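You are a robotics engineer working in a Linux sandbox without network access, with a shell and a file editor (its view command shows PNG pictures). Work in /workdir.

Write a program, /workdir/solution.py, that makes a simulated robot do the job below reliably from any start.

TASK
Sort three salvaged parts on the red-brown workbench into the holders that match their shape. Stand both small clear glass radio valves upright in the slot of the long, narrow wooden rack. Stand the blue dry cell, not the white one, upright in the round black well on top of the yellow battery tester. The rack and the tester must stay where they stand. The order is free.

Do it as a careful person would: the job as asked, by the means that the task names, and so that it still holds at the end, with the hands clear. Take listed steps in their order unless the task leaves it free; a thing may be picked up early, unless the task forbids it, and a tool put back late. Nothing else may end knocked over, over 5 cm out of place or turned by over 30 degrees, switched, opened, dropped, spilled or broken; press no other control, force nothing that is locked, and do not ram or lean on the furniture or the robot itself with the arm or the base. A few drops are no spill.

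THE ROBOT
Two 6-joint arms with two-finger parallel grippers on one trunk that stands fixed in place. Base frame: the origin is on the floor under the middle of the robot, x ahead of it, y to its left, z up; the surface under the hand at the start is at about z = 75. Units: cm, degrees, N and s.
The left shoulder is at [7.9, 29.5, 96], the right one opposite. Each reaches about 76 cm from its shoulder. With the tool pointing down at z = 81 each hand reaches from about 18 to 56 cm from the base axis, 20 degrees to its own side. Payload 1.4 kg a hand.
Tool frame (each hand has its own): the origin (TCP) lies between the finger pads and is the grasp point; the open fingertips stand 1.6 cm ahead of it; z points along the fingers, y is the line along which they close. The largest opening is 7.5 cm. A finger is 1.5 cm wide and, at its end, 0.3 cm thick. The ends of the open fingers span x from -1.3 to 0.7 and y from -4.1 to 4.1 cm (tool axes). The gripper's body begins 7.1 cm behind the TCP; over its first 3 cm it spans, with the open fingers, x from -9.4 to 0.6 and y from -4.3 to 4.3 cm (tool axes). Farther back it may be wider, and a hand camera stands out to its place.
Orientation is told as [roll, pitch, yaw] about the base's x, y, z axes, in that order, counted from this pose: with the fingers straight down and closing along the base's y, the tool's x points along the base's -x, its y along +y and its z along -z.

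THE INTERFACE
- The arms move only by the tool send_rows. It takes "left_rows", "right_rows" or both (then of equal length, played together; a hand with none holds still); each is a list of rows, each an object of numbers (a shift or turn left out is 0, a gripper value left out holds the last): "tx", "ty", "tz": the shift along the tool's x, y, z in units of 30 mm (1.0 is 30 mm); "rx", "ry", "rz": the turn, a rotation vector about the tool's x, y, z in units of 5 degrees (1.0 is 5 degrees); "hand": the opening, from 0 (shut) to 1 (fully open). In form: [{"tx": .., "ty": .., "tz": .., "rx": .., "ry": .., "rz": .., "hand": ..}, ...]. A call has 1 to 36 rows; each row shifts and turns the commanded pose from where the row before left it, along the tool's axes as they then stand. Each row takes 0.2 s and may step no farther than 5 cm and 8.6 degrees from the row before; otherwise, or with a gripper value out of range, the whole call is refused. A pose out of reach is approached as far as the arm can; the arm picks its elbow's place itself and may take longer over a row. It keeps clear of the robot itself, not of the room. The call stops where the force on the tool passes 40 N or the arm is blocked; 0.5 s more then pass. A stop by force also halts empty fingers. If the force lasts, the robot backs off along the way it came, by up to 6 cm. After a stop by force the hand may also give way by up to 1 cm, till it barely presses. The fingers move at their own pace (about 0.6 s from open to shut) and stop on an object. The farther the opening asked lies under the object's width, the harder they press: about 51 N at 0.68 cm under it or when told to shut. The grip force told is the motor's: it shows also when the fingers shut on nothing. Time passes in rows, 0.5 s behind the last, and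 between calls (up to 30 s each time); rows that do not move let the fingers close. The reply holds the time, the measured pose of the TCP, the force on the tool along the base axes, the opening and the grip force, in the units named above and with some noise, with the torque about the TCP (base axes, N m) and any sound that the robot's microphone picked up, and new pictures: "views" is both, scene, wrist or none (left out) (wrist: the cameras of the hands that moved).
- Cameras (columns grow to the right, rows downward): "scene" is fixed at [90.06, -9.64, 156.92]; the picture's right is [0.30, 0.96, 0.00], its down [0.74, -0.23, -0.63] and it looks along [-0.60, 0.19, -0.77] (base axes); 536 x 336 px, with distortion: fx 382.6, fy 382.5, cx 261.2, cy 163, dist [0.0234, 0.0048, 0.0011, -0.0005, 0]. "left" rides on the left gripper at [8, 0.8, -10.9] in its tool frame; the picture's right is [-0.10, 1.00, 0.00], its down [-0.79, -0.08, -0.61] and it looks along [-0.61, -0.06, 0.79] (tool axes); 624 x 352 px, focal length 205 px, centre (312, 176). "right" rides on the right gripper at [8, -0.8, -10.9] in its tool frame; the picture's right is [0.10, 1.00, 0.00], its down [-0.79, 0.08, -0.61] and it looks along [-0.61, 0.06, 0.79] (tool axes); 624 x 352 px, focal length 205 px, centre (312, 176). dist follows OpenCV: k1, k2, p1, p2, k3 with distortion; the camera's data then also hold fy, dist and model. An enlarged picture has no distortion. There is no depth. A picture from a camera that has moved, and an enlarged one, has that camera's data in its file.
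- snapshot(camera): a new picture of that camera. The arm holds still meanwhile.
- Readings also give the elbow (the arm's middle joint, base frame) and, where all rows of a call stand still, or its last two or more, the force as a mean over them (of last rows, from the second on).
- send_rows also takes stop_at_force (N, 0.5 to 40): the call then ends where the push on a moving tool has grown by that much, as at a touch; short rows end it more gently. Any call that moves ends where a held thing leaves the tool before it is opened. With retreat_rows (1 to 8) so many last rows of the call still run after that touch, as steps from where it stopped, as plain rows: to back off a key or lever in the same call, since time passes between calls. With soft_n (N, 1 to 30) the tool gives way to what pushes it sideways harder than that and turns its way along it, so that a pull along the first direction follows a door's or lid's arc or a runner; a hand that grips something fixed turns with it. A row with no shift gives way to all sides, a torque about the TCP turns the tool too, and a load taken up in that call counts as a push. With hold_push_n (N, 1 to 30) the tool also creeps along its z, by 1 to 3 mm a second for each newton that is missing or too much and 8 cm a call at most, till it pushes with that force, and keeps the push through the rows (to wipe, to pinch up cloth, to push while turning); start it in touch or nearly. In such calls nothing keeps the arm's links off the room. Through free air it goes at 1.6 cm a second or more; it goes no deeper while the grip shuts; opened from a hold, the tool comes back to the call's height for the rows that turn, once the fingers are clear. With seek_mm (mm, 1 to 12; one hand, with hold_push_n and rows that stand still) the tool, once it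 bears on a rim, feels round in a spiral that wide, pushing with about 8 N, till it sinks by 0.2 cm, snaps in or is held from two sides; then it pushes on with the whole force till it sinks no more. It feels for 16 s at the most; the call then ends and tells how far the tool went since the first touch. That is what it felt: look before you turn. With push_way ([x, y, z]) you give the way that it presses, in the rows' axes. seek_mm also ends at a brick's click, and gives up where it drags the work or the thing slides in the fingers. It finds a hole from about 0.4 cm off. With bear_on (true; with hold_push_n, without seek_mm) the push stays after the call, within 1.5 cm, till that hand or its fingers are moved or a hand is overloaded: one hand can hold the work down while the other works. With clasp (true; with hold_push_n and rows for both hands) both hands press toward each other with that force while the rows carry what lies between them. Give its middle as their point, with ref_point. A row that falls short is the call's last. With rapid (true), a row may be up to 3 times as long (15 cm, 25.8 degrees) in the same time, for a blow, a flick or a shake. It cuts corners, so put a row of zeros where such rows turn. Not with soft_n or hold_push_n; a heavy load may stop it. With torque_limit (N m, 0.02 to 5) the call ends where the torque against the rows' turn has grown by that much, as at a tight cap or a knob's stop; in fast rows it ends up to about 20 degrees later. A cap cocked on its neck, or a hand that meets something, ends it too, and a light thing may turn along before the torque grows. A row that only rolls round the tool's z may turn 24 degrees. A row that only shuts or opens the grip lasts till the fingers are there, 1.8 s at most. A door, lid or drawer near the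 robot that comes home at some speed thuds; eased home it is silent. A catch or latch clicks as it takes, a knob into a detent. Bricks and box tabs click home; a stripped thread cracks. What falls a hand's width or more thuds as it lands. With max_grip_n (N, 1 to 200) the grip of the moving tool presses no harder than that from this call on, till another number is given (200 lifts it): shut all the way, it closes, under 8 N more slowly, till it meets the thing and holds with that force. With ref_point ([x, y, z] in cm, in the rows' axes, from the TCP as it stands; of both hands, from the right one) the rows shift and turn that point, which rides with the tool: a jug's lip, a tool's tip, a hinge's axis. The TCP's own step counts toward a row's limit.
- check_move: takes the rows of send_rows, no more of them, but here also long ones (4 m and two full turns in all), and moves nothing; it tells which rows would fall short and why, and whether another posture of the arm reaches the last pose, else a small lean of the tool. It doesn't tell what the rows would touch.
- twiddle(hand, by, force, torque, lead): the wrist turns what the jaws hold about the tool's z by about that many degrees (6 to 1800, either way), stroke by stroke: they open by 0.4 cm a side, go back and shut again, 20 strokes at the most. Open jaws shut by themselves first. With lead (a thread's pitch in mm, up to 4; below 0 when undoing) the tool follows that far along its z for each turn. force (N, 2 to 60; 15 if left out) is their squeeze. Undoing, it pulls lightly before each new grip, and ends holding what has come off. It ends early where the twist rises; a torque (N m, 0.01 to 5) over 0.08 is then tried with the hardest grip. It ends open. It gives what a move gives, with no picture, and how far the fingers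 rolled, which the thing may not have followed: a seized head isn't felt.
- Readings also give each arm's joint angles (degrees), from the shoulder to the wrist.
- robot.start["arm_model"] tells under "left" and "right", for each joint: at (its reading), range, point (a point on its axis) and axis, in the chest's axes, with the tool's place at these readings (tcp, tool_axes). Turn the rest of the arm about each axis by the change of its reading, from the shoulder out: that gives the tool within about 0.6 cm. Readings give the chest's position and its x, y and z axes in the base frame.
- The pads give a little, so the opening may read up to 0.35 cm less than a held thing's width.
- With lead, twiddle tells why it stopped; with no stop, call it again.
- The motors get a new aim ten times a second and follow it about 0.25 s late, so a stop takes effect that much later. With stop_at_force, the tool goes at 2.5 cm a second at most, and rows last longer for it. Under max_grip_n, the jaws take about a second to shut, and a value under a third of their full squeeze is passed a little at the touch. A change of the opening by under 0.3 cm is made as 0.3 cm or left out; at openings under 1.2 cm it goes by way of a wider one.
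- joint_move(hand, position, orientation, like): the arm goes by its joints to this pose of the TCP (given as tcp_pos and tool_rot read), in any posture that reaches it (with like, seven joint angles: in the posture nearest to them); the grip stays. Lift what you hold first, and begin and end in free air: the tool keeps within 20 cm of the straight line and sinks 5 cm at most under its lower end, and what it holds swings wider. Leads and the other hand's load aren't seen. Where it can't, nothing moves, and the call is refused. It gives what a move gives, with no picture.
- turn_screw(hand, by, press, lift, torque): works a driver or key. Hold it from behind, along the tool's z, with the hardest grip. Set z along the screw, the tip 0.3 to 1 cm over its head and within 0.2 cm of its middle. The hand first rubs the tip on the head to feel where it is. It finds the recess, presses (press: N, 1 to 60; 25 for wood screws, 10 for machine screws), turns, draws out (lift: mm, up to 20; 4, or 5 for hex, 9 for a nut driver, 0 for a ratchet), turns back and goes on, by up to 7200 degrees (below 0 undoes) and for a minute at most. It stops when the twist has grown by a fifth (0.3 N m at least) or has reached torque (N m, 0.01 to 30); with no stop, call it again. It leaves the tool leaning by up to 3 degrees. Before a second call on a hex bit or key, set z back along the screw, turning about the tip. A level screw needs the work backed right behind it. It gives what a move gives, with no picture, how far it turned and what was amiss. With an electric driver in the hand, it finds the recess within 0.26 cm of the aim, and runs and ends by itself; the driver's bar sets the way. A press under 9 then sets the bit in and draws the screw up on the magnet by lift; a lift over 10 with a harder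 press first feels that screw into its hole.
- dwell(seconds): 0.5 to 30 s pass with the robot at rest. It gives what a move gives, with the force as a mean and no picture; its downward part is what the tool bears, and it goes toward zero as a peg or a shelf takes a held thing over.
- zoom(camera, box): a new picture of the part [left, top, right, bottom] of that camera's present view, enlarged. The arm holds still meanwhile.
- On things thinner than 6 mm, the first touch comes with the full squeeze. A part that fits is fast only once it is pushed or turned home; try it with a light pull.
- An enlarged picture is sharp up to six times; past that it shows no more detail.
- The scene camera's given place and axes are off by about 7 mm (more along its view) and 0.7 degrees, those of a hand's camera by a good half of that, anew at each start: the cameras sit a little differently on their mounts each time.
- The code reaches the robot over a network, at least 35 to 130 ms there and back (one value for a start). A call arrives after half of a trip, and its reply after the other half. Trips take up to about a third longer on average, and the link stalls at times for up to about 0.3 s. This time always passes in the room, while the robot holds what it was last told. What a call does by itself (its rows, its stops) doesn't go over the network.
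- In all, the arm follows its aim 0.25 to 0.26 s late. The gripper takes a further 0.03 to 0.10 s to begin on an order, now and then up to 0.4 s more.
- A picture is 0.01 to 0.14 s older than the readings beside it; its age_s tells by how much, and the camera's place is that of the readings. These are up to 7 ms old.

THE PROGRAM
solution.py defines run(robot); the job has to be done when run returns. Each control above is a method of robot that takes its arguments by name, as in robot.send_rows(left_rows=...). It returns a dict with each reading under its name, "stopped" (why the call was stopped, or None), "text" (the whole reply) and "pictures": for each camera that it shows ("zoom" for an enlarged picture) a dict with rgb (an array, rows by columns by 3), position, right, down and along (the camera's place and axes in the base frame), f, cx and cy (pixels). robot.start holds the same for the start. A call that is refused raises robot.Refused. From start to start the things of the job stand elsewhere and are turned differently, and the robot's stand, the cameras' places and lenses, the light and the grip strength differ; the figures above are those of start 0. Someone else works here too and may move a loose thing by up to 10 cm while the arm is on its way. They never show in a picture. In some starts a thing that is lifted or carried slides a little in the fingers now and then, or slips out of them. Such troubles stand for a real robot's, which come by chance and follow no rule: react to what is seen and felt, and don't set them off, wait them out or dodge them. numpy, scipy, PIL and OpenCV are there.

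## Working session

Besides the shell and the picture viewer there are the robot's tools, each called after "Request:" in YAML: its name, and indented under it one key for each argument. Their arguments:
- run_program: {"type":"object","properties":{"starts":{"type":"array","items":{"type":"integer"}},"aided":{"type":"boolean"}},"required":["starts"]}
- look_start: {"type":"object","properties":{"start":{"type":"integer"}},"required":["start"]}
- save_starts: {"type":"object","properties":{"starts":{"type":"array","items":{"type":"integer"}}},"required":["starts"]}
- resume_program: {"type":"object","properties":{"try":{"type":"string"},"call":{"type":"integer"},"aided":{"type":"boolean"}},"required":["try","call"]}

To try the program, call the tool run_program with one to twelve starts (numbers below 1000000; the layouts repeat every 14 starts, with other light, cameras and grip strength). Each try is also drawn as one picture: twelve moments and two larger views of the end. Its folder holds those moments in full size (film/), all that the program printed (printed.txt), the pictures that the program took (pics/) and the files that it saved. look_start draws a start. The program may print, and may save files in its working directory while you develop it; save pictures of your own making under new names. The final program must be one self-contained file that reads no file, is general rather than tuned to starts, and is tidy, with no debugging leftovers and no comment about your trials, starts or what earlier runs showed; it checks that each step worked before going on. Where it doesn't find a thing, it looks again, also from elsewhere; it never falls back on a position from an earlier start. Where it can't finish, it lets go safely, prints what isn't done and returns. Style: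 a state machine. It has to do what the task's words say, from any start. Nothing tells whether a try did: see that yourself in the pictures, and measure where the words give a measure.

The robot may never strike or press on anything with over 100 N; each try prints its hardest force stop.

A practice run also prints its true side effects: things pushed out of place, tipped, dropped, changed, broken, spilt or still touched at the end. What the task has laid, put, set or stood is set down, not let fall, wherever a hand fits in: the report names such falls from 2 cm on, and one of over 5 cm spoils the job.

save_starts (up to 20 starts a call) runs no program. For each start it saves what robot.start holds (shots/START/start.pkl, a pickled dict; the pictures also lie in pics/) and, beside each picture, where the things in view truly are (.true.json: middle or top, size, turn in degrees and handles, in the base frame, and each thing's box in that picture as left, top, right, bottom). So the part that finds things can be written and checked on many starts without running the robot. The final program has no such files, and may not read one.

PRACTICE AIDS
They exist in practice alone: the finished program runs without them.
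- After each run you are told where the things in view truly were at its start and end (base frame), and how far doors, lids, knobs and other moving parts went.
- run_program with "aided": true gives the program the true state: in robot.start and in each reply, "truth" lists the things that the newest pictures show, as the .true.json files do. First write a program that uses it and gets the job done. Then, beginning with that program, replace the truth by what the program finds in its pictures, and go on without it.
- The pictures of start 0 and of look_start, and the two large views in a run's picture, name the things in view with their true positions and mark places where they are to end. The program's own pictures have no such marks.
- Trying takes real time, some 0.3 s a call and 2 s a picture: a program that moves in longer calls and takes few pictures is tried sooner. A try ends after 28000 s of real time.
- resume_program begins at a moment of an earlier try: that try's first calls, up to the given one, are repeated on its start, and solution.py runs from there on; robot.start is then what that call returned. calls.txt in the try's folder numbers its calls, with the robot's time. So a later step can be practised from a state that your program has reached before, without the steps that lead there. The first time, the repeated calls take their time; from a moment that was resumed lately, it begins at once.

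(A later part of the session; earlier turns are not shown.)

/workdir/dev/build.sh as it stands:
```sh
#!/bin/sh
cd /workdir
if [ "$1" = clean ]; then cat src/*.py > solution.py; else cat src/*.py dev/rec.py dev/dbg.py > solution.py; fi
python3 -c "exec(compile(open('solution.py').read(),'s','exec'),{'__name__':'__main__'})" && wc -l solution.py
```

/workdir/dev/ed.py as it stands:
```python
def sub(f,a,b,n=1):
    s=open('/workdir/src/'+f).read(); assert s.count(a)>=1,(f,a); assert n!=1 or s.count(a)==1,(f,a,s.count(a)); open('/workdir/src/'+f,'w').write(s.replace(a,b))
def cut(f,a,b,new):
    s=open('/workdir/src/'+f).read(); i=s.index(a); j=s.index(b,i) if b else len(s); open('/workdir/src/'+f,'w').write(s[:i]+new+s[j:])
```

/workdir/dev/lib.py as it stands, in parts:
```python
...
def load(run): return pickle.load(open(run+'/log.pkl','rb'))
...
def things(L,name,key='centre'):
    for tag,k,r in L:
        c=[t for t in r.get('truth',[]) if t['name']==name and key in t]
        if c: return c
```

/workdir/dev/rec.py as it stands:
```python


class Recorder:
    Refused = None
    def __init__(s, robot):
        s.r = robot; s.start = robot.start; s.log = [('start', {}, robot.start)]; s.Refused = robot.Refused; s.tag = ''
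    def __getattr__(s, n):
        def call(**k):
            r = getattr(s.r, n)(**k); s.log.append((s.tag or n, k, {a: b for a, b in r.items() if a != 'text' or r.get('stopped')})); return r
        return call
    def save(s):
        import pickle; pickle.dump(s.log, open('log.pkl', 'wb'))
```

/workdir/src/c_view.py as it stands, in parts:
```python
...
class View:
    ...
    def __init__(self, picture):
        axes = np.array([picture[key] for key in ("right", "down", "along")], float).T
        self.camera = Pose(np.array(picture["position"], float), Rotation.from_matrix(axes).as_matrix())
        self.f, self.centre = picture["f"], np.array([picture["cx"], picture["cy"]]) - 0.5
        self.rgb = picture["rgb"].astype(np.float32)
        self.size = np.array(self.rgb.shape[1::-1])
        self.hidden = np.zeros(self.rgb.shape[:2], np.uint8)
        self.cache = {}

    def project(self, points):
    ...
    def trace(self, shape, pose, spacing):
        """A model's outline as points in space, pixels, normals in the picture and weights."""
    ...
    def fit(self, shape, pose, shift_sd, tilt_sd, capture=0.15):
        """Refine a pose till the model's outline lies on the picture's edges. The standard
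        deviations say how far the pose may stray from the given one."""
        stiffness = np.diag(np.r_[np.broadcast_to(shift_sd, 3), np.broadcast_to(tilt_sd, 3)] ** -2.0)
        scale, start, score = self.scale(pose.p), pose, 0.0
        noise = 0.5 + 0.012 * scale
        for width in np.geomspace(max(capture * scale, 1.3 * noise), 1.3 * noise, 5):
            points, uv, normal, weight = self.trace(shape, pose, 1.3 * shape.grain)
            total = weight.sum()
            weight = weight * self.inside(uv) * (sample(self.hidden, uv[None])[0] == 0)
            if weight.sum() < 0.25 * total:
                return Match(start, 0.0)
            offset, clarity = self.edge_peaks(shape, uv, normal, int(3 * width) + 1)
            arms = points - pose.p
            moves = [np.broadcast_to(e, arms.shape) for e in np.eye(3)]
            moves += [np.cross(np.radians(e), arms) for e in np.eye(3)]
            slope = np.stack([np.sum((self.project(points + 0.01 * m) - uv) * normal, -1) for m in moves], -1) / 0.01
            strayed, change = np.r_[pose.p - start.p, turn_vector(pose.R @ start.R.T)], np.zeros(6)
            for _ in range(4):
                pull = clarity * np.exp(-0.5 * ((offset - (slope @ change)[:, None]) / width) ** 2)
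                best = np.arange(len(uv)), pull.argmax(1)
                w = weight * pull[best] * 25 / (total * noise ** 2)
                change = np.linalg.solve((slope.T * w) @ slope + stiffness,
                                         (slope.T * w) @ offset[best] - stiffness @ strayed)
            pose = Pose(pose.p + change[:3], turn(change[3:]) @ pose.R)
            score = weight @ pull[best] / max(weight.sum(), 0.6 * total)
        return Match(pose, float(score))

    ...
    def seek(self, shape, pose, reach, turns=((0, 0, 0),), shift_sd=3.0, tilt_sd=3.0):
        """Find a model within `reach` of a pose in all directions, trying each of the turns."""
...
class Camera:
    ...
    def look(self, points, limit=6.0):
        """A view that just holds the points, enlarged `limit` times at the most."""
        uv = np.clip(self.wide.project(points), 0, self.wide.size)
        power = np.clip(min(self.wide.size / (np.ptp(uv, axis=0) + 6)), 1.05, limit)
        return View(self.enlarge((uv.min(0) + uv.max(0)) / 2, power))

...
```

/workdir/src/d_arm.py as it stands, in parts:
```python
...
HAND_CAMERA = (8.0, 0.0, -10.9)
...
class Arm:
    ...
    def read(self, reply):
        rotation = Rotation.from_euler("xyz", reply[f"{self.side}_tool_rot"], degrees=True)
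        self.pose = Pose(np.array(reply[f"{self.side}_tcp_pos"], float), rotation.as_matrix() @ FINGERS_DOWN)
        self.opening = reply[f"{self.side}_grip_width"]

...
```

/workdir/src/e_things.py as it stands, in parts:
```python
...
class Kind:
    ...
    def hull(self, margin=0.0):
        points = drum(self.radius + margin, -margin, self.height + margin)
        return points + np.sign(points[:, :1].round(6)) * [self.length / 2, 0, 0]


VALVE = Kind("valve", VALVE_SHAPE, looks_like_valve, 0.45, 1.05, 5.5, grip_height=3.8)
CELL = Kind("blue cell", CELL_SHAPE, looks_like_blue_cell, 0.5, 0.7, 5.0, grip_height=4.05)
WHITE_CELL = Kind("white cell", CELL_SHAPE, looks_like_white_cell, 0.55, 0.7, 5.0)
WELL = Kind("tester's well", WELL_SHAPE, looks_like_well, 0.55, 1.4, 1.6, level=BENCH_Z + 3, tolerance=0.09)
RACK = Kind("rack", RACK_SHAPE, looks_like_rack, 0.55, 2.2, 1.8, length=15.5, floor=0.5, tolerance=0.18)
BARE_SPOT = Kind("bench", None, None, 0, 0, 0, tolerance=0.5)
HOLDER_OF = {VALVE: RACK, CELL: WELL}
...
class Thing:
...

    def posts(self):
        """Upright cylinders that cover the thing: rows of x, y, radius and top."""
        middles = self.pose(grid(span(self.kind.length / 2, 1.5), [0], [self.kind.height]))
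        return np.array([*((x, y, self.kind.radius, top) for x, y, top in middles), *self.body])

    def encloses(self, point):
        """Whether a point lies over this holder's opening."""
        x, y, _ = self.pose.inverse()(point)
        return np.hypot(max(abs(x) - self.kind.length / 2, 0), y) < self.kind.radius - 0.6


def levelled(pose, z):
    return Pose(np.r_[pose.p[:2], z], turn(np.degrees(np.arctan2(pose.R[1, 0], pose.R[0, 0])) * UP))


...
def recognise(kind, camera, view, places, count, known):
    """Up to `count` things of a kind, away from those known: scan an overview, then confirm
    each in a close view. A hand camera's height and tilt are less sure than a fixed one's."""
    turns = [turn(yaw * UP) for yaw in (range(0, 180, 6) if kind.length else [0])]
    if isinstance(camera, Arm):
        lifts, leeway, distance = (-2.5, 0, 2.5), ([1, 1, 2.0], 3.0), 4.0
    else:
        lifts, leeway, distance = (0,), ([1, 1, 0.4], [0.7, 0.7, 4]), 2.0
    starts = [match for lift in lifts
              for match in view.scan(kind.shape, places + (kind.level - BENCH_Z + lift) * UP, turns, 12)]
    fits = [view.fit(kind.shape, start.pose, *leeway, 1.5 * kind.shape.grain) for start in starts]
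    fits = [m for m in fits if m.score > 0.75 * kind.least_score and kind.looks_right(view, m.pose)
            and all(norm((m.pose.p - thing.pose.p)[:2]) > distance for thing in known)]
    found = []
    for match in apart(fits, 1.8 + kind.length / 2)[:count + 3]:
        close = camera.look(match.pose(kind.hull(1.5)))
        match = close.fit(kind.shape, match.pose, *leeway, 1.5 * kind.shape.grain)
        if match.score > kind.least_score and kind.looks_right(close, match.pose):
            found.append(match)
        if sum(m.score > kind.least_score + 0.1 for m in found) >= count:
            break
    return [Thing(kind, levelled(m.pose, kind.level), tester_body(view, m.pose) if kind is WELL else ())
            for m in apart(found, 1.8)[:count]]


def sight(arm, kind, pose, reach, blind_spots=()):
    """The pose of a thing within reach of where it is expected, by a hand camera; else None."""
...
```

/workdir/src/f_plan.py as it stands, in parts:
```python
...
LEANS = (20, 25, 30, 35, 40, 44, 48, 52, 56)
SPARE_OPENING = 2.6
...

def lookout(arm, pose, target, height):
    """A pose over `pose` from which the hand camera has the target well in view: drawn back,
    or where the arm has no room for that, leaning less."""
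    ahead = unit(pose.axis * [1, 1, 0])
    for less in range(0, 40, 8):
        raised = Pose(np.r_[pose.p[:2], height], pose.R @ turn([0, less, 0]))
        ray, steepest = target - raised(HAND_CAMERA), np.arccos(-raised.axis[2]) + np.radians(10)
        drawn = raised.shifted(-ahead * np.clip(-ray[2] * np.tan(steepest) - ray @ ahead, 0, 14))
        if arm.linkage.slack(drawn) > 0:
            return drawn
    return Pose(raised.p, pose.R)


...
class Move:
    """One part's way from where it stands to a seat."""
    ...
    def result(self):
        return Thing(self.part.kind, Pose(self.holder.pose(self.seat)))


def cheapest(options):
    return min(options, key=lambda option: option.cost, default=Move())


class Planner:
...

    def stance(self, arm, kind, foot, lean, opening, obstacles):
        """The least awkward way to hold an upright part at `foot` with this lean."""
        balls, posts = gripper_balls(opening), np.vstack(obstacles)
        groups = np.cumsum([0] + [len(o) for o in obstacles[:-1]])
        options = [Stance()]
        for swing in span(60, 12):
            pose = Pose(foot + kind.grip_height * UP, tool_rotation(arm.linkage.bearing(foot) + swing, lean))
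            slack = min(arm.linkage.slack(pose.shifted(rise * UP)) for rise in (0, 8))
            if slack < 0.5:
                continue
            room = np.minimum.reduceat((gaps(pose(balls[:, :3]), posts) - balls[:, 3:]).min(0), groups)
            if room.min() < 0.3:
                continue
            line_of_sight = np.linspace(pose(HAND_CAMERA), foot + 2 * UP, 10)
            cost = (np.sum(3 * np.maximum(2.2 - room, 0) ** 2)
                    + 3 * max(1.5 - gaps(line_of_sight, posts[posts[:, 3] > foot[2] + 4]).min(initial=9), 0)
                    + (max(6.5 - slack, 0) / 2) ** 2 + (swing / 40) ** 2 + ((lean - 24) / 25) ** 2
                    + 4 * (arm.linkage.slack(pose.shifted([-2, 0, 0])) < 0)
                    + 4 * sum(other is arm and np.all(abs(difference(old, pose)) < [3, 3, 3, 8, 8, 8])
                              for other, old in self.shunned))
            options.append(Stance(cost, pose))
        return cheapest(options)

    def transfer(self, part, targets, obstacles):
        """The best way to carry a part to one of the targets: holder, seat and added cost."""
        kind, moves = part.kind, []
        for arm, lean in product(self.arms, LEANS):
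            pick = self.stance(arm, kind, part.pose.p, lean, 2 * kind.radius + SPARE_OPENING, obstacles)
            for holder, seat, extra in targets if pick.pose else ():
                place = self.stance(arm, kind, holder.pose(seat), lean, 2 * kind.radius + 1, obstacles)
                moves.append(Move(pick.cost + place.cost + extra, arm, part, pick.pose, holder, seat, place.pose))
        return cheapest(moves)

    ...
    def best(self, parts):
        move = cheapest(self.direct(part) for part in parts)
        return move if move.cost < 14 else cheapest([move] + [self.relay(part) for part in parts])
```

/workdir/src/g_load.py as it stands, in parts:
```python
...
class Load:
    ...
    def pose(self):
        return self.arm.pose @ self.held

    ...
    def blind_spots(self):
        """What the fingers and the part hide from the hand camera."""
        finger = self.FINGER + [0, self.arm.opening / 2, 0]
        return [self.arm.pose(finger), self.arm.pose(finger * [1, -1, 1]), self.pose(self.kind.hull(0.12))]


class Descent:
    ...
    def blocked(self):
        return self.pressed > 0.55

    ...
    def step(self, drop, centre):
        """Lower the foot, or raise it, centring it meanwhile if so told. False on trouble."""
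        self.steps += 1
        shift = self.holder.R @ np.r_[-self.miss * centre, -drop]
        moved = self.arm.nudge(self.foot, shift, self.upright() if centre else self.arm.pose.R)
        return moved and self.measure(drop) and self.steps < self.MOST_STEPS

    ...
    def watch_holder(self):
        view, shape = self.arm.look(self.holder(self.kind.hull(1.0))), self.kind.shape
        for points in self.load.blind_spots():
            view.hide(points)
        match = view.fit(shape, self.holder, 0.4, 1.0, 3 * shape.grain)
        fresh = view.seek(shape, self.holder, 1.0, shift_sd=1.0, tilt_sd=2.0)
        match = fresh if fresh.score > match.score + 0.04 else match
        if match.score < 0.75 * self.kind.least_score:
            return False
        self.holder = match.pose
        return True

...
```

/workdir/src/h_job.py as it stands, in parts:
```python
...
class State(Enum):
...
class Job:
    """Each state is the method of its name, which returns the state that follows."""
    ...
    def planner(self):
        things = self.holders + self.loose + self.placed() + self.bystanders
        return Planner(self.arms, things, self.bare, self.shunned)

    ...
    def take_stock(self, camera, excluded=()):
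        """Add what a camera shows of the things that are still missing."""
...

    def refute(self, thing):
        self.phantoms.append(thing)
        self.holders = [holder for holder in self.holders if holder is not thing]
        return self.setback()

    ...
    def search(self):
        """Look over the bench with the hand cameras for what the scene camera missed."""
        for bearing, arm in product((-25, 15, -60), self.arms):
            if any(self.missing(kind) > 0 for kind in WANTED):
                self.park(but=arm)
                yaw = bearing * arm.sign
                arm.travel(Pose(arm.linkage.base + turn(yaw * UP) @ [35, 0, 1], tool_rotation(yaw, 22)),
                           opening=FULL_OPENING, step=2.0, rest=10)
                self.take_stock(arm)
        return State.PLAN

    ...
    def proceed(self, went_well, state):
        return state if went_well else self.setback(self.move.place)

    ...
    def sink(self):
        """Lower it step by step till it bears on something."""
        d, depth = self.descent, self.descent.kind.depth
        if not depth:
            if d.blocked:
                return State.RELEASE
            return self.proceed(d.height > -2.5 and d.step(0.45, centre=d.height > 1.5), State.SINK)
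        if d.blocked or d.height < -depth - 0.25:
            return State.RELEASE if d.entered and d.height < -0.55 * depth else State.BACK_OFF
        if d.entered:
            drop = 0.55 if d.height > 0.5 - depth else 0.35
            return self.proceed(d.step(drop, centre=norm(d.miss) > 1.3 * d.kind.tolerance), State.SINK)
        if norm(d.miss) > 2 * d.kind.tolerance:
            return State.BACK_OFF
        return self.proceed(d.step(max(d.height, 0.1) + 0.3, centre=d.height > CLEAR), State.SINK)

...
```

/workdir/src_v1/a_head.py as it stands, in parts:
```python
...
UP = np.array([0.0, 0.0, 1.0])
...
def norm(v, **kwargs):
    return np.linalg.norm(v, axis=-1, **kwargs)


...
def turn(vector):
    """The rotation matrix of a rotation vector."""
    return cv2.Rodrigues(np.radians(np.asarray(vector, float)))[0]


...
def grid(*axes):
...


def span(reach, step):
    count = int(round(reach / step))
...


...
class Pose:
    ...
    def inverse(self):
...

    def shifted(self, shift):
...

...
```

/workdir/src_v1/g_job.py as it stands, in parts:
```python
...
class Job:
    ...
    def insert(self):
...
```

View /workdir/dev/v.png

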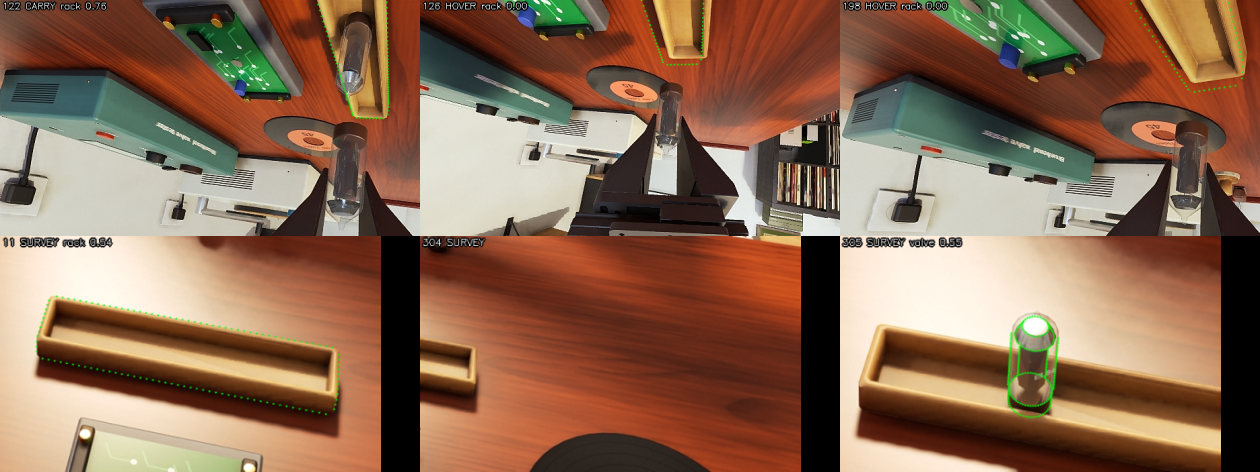

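```bash
cd /workdir; python3 - <<'E'
import sys; sys.path.insert(0,'/workdir/dev')
from ed import *
sub('c_view.py','''        self.cache = {}
''','''        self.share = 0.6  # how much of an outline has to show for a full score
        self.cache = {}
''')
sub('c_view.py','if weight.sum() < 0.25 * total:','if weight.sum() < 0.4 * self.share * total:')
sub('c_view.py','max(weight.sum(), 0.6 * total)','max(weight.sum(), self.share * total)')
sub('g_load.py','''        for points in self.load.blind_spots():
''','''        view.share = 0.3 if self.kind.length else view.share
        for points in self.load.blind_spots():
''')
P='f_plan.py'
sub(P,'''def lookout(''','''def in_sight(pose, points):
    """Whether the hand camera has the points in its picture, with the tool at a pose."""
    x, y, z = (pose.inverse()(points) - HAND_CAMERA).T
    return (x < 0) & (abs(y) < 1.4 * (0.79 * z - 0.61 * x))


def lookout(''')
sub(P,'''    def stance(self, arm, kind, foot, lean, opening, obstacles):
        """The least awkward way to hold an upright part at `foot` with this lean."""
''','''    def stance(self, arm, kind, foot, lean, opening, obstacles, landmarks):
        """The least awkward way to hold an upright part at `foot` with this lean, and with
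        most of the landmarks in sight."""
''')
sub(P,'''                    + (max(6.5 - slack''','''                    + 12 * max(0.65 - in_sight(pose.shifted(4 * UP), landmarks).mean(), 0)
                    + (max(6.5 - slack''')
cut(P,'        kind, moves = part.kind, []','        return cheapest(moves)','''        kind, width, moves = part.kind, 2 * part.kind.radius, []
        for arm, lean in product(self.arms, LEANS):
            pick = self.stance(arm, kind, part.pose.p, lean, width + SPARE_OPENING, obstacles, part.tops())
            for holder, seat, extra in targets if pick.pose else ():
                place = self.stance(arm, kind, holder.pose(seat), lean, width + 1, obstacles, holder.tops())
                moves.append(Move(pick.cost + place.cost + extra, arm, part, pick.pose, holder, seat, place.pose))
''')
sub(P,'[3, 3, 3, 8, 8, 8]','[3, 3, 3, 14, 14, 14]')
cut('e_things.py','    def posts(self):','    def encloses','''    def tops(self):
        """Points along the middle line of its top."""
        return self.pose(grid(span(self.kind.length / 2, 1.5), [0], [self.kind.height]))

    def posts(self):
        """Upright cylinders that cover the thing: rows of x, y, radius and top."""
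        return np.array([*((x, y, self.kind.radius, top) for x, y, top in self.tops()), *self.body])

''')
sub('e_things.py','''        lifts, leeway, distance = (-2.5, 0, 2.5), ([1, 1, 2.0], 3.0), 4.0
''','''        lifts, leeway = (-2.5, 0, 2.5), ([1, 1, 2.0], 3.0)
''')
sub('e_things.py','''        lifts, leeway, distance = (0,), ([1, 1, 0.4], [0.7, 0.7, 4]), 2.0
''','''        lifts, leeway = (0,), ([1, 1, 0.4], [0.7, 0.7, 4])
''')
sub('e_things.py','> distance for thing in known','> 3.5 for thing in known')
sub('h_job.py','''                self.take_stock(arm)
''','''                known = list(self.holders)
                self.take_stock(arm)
                for holder in (holder for holder in self.holders if holder not in known):
                    self.tie_in(holder)
''')
sub('h_job.py','''    def refute(self, thing):''','''    def tie_in(self, holder):
        """Place a holder that a hand camera found as the scene camera places its neighbours."""
        kind = holder.kind
        view = self.scene.look(holder.pose(kind.hull(4.0)))
        match = view.seek(kind.shape, holder.pose, 4.0, grid([0], [0], [-4, 0, 4]), [3, 3, 0.4])
        if match.score > 0.7 * kind.least_score:
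            ray = match.pose.p - view.camera.p
            holder.pose = levelled(match.pose.shifted(ray * (kind.level - match.pose.p[2]) / ray[2]), kind.level)

    def refute(self, thing):''')
E
cat > dev/t33.py <<'E'
# offline: whole plan sequences from true positions
from lib import *
import json
class Fake:
    def __init__(s,st): s.start=st
def layout(s):
    for run in sorted(glob.glob(f'/workdir/runs/01[123]_start{s}')):
        tr=open(run+'/trace.txt').read(); L=load(run)
        r=things(L,'valve rack','top')[0]; th=eval(re.search(r'things (\[.*\])',tr).group(1))
        return L[0][2],r['yaw'],th
if not os.path.exists('/workdir/dev/lay.pkl'): pickle.dump([layout(s) for s in range(14)],open('/workdir/dev/lay.pkl','wb'))
K={k.name:k for k in (VALVE,CELL,WHITE_CELL,WELL,RACK)}
for s,(st,yaw,th) in enumerate(pickle.load(open('/workdir/dev/lay.pkl','rb'))):
    job=Job(Fake(st)); T=[Thing(K[n],Pose(np.array(p),turn(yaw*UP) if n=='rack' else np.eye(3))) for n,p in th]
    job.holders=[t for t in T if t.kind in(RACK,WELL)]; job.loose=[t for t in T if t.kind in HOLDER_OF]; job.bystanders=[t for t in T if t.kind is WHITE_CELL]
    job.bare=job.places; out=[]
    while job.loose:
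        m=job.planner().best(job.loose)
        if m.cost==np.inf: out.append('NONE'); break
        job.loose.remove(m.part)
        if m.holder.kind is BARE_SPOT: job.loose.append(m.result())
        else: job.made.append(m)
        out.append(f'{m.part.kind.name[0]}{m.arm.side[0]} {m.cost:4.1f} L{np.degrees(np.arccos(-m.pick.R[2,2])):.0f} x{m.seat[0]:4.1f} s{in_sight(m.place.shifted(4*UP),m.holder.tops()).mean():.1f}')
    print(s,' | '.join(out))
E
python3 dev/t33.py
```

```text
0 vl  5.8 L40 x-3.0 s1.0 | vl  6.2 L44 x 4.5 s1.0 | br  6.5 L30 x 0.0 s1.0
1 vl  6.0 L44 x-3.0 s1.0 | br  6.4 L30 x 0.0 s1.0 | vl  7.0 L48 x 4.5 s0.9
2 vr  5.8 L35 x-3.0 s1.0 | br  6.4 L30 x 0.0 s1.0 | vl  6.5 L44 x 4.5 s1.0
3 vl  6.0 L44 x-3.0 s1.0 | br  6.4 L30 x 0.0 s1.0 | vl  6.8 L48 x 4.5 s0.9
4 vl  6.0 L44 x-3.0 s1.0 | br  6.4 L30 x 0.0 s1.0 | vl 11.3 L52 x 4.5 s0.9
5 vl  6.3 L48 x-3.0 s1.0 | br  6.5 L40 x 0.0 s1.0 | vl  8.4 L52 x 4.5 s0.8
6 vr  5.7 L30 x-3.0 s1.0 | br  6.4 L30 x 0.0 s1.0 | vl  6.7 L48 x 3.0 s1.0
7 vl  5.8 L40 x-3.0 s1.0 | vl  6.2 L44 x 4.5 s1.0 | br  6.4 L30 x 0.0 s1.0
8 vr  6.2 L44 x-3.0 s1.0 | br  8.0 L40 x 0.0 s1.0 | vl  8.1 L52 x 4.5 s1.0
9 vl  5.7 L30 x 3.0 s1.0 | vl  6.1 L25 x-4.5 s0.6 | br 16.4 L44 x 0.0 s1.0 | bl  9.6 L52 x 0.0 s1.0
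10 vr  6.0 L44 x-3.0 s1.0 | br  6.4 L30 x 0.0 s1.0 | vl 10.2 L52 x 3.0 s1.0
11 vl  6.4 L44 x-6.0 s1.0 | br  7.1 L48 x 0.0 s1.0 | vl  9.6 L52 x 3.0 s1.0
12 vr  6.3 L44 x-6.0 s1.0 | br  6.4 L30 x 0.0 s1.0 | vl 14.0 L52 x 1.5 s1.0
13 vr  5.7 L30 x-3.0 s1.0 | br  7.4 L30 x 0.0 s1.0 | vl  8.7 L52 x 4.5 s1.0
```

```bash
cd /workdir; dev/build.sh; cat > dev/des.py <<'E'
# compact descent trace: des.py run nth
import sys,re
tr=open(f'/workdir/runs/{sys.argv[1]}/trace.txt').read().split('\n'); n=-1; st=''; nd=''; held=''; sc=''
for l in tr:
    if '== HOVER' in l: n+=1
    if n!=int(sys.argv[2]): continue
    if '==' in l: st=l.split('== ')[1]
    if st in('CHECK','SURVEY'): break
    sq=lambda x:re.sub(r' +',' ',x).replace('[ ','[')
    if 'nudge' in l: nd=sq(l.split('nudge ')[1]).replace('True ','').split(' F ')[0]
    if ' held ' in l: held=sq(l.split('held ')[1].split(' sunk')[0])
    if 'measure' in l: print(l[1:4],st[:5].ljust(5),nd.ljust(44),sq(l.split('measure ')[1]).replace('True ','').replace(' bias [0. 0. 0.]','').replace('pressed','p'),'|',held)
E
python3 dev/des.py 015_start12 1; python3 dev/des.py 015_start9 3; grep -h -A1 "== CHECK" runs/015*/trace.txt | grep seek | awk '{print $(NF>0?4:1),$5,$6}' | tr '\n' ';'; echo; for s in 5 6 8 9 11 12; do tac runs/015_start$s/trace.txt | sed '/== CHECK/q' | tac | grep seek | sed 's/.*seek//; s/\[.*//' | tr '\n' ';'; echo; done
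```

```text
1397 solution.py
119 HOVER                                              h 2.95 miss [0.4 -0.26] p 0.00 | [1.57 -0.04 3.54] dtilt 0.86
122 ALIGN [-0.33 0.31 -1.01] got [-0.23 0.18 -0.95]    h 2.09 miss [0.16 -0.12] p 0.06 | [1.58 -0.04 3.53] dtilt 0.87
125 ALIGN [-0.09 0.17 -1. ] got [-0.38 0.16 -1.4 ]     h 0.76 miss [-0.26 0.02] p 0 | [1.61 -0.05 3.51] dtilt 1.10
128 ALIGN [0.28 0. -0.34] got [0.42 0.1 -0.18]         h 0.60 miss [0.19 0.17] p 0.12 | [1.58 -0.04 3.53] dtilt 0.90
131 ALIGN [-0.19 -0.17 -0.02] got [-0.57 -0.21 -0.55]  h 0.09 miss [-0.36 -0.04] p 0.00 | [1.56 -0.04 3.55] dtilt 0.77
134 BACK_ [-0.02 -0.02 0.31] got [0.37 0.08 0.73]      h 0.83 miss [-0.01 0.03] p 0.00 | [1.6 -0.05 3.51] dtilt 1.03
137 ALIGN [0.04 -0.01 -0.43] got [0.03 0.01 -0.06]     h 0.81 miss [0.02 0.03] p 0.33 | [1.62 -0.05 3.5 ] dtilt 1.09
140 ALIGN [0.01 -0.01 -0.42] got [-0.28 -0.05 -0.82]   h 0.05 miss [-0.22 -0.02] p 0 | [1.58 -0.04 3.53] dtilt 0.82
143 BACK_ [-0.02 -0.02 0.35] got [-0.01 0. 0.16]       h 0.24 miss [-0.21 -0.01] p 0.00 | [1.58 -0.04 3.53] dtilt 0.83
146 ALIGN [0.2 0.01 0.08] got [0.33 0.06 0.36]         h 0.61 miss [0.17 0.09] p 0.00 | [1.58 -0.04 3.53] dtilt 0.86
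149 ALIGN [-0.16 -0.09 -0.02] got [0.01 -0.03 -0.02]   h 0.61 miss [0.16 0.09] p 0.00 | [1.58 -0.04 3.53] dtilt 0.87
152 ALIGN [-0.16 -0.09 -0.02] got [-0.18 -0.13 -0.2 ]  h 0.42 miss [-0.01 -0.08] p 0.00 | [1.58 -0.04 3.53] dtilt 0.85
155 SINK  [0.07 0.12 -0.72] got [-0.13 -0.01 -0.66]    h -0.14 miss [-0.13 -0.11] p 0.08 | [1.57 -0.04 3.54] dtilt 0.85
158 SINK  [0.03 0.02 -0.4 ] got [-0.13 -0.04 -0.46]    h -0.57 miss [-0.26 -0.14] p 0 | [1.56 -0.04 3.54] dtilt 0.80
161 SINK  [0.3 0.17 -0.52] got [0.21 0.13 -0.6 ]       h -1.18 miss [-0.02 -0.02] p 0 | [1.55 -0.03 3.56] dtilt 0.78
164 SINK  [0.03 0.02 -0.35] got [0.01 -0.01 -0.29]     h -1.43 miss [-0.01 -0.04] p 0.01 | [1.52 -0.05 3.57] dtilt 0.76
167 SINK  [0.03 0.02 -0.35] got [0.01 -0.02 -0.08]     h -1.45 miss [0.02 -0.04] p 0.27 | [1.5 -0.05 3.59] dtilt 0.73
170 SINK  [0.03 0.02 -0.35] got [-0.04 -0. -0.02]      h -1.46 miss [0.04 -0.03] p 0.53 | [1.48 -0.04 3.61] dtilt 0.63
173 SINK  [0.03 0.02 -0.35] got [-0.01 -0. -0.03]      h -1.48 miss [0.07 -0.01] p 0.78 | [1.45 -0.02 3.64] dtilt 0.48
211 HOVER                                              h 2.96 miss [0.55 0.19] p 0.00 | [3.45 -0.06 2.23] dtilt 0.77
214 ALIGN [-0.53 -0.21 -1.01] got [-0.66 -0.13 -1.16]  h 1.81 miss [0. 0.04] p 0 | [3.45 -0.06 2.21] dtilt 0.76
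217 ALIGN [0.02 -0.07 -1. ] got [-0.15 0.01 -0.79]     h 1.06 miss [-0.04 0.04] p 0.17 | [3.46 -0.06 2.21] dtilt 0.74
220 ALIGN [0.05 -0.06 -0.66] got [-0.13 -0.04 -0.85]   h 0.17 miss [-0.02 -0.06] p 0 | [3.46 -0.06 2.23] dtilt 0.75
223 SINK  [0.01 -0.01 -0.47] got [-0.13 0.02 -0.19]    h 0.02 miss [-0.02 -0.07] p 0.24 | [3.45 -0.06 2.2 ] dtilt 0.71
226 SINK  [0.01 -0.01 -0.4 ] got [-0.02 -0.02 -0.03]   h 0.02 miss [0.06 -0.11] p 0.56 | [3.48 -0.06 2.18] dtilt 0.69
229 BACK_ [-0.02 0.02 0.94] got [-0.23 0.11 0.36]      h 0.37 miss [-0.05 -0.09] p 0.00 bias [0.04 -0.03 -0.01] | [3.5 -0.06 2.16] dtilt 0.80
232 ALIGN [0.05 0.09 -0. ] got [-0.06 0.1 0.08]        h 0.44 miss [0.03 -0.08] p 0.00 bias [0.04 -0.03 -0.01] | [3.48 -0.07 2.18] dtilt 0.93
235 SINK  [-0.02 0.06 -0.75] got [-0.19 0.19 -0.74]    h -0.28 miss [-0.07 0.08] p 0 bias [0.04 -0.03 -0.01] | [3.48 -0.06 2.15] dtilt 0.90
238 SINK  [0.01 -0.01 -0.55] got [-0.26 0.1 -0.78]     h -1.10 miss [-0.24 0.14] p 0 bias [0.04 -0.03 -0.01] | [3.51 -0.06 2.14] dtilt 0.92
241 SINK  [0.25 -0.15 -0.54] got [0.11 -0.07 -0.46]    h -1.54 miss [-0.04 0.06] p 0.02 bias [0.04 -0.03 -0.01] | [3.52 -0.04 2.12] dtilt 0.87
244 SINK  [0.01 -0.01 -0.35] got [0.03 -0.08 0.01]     h -1.51 miss [0.13 -0.02] p 0.33 bias [0.04 -0.03 -0.01] | [3.53 -0.05 2.1 ] dtilt 0.99
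247 SINK  [-0.12 0.01 -0.35] got [-0.04 -0.09 -0.02]   h -1.48 miss [0.22 -0.11] p 0.63 bias [0.04 -0.03 -0.01] | [3.5 -0.06 2.09] dtilt 1.37
seek valve 0.72;cell 0.72 [;valve 0.73 [64.64;seek valve 0.78;cell 0.77 [;valve 0.69 [65.84;seek valve 0.73;cell 0.75 [56.86;valve 0.75 [68.9;seek valve 0.79;cell 0.75 [;valve 0.74 [60.34;seek valve 0.74;cell 0.78 [;valve 0.73 [64.41;seek valve 0.70;valve 0.70 [44.65;cell 0.73 [65.95;
 valve 0.75 ; valve 0.63 ; cell 0.65 ;
 valve 0.74 ; valve 0.63 ; cell 0.65 ;
 valve 0.73 ; valve 0.68 ; cell 0.65 ;
 cell 0.73 ; valve 0.71 ; valve 0.66 ;
 valve 0.73 ; valve 0.68 ; cell 0.65 ;
 valve 0.69 ; valve 0.64 ; cell 0.61 ;
```

```bash
cd /workdir; python3 - <<'E'
import sys; sys.path.insert(0,'/workdir/dev')
from ed import *
sub('g_load.py','return self.pressed > 0.55','return self.pressed > (0.55 if self.kind.depth else 0.85)')
sub('h_job.py','''            return self.proceed(d.step(drop, centre=norm(d.miss) > 1.3 * d.kind.tolerance), State.SINK)
''','''            return self.proceed(d.step(drop, norm(d.miss) > 1.3 * d.kind.tolerance and d.pressed < 0.2), State.SINK)
''')
E
dev/build.sh
```

```text
1397 solution.py
```

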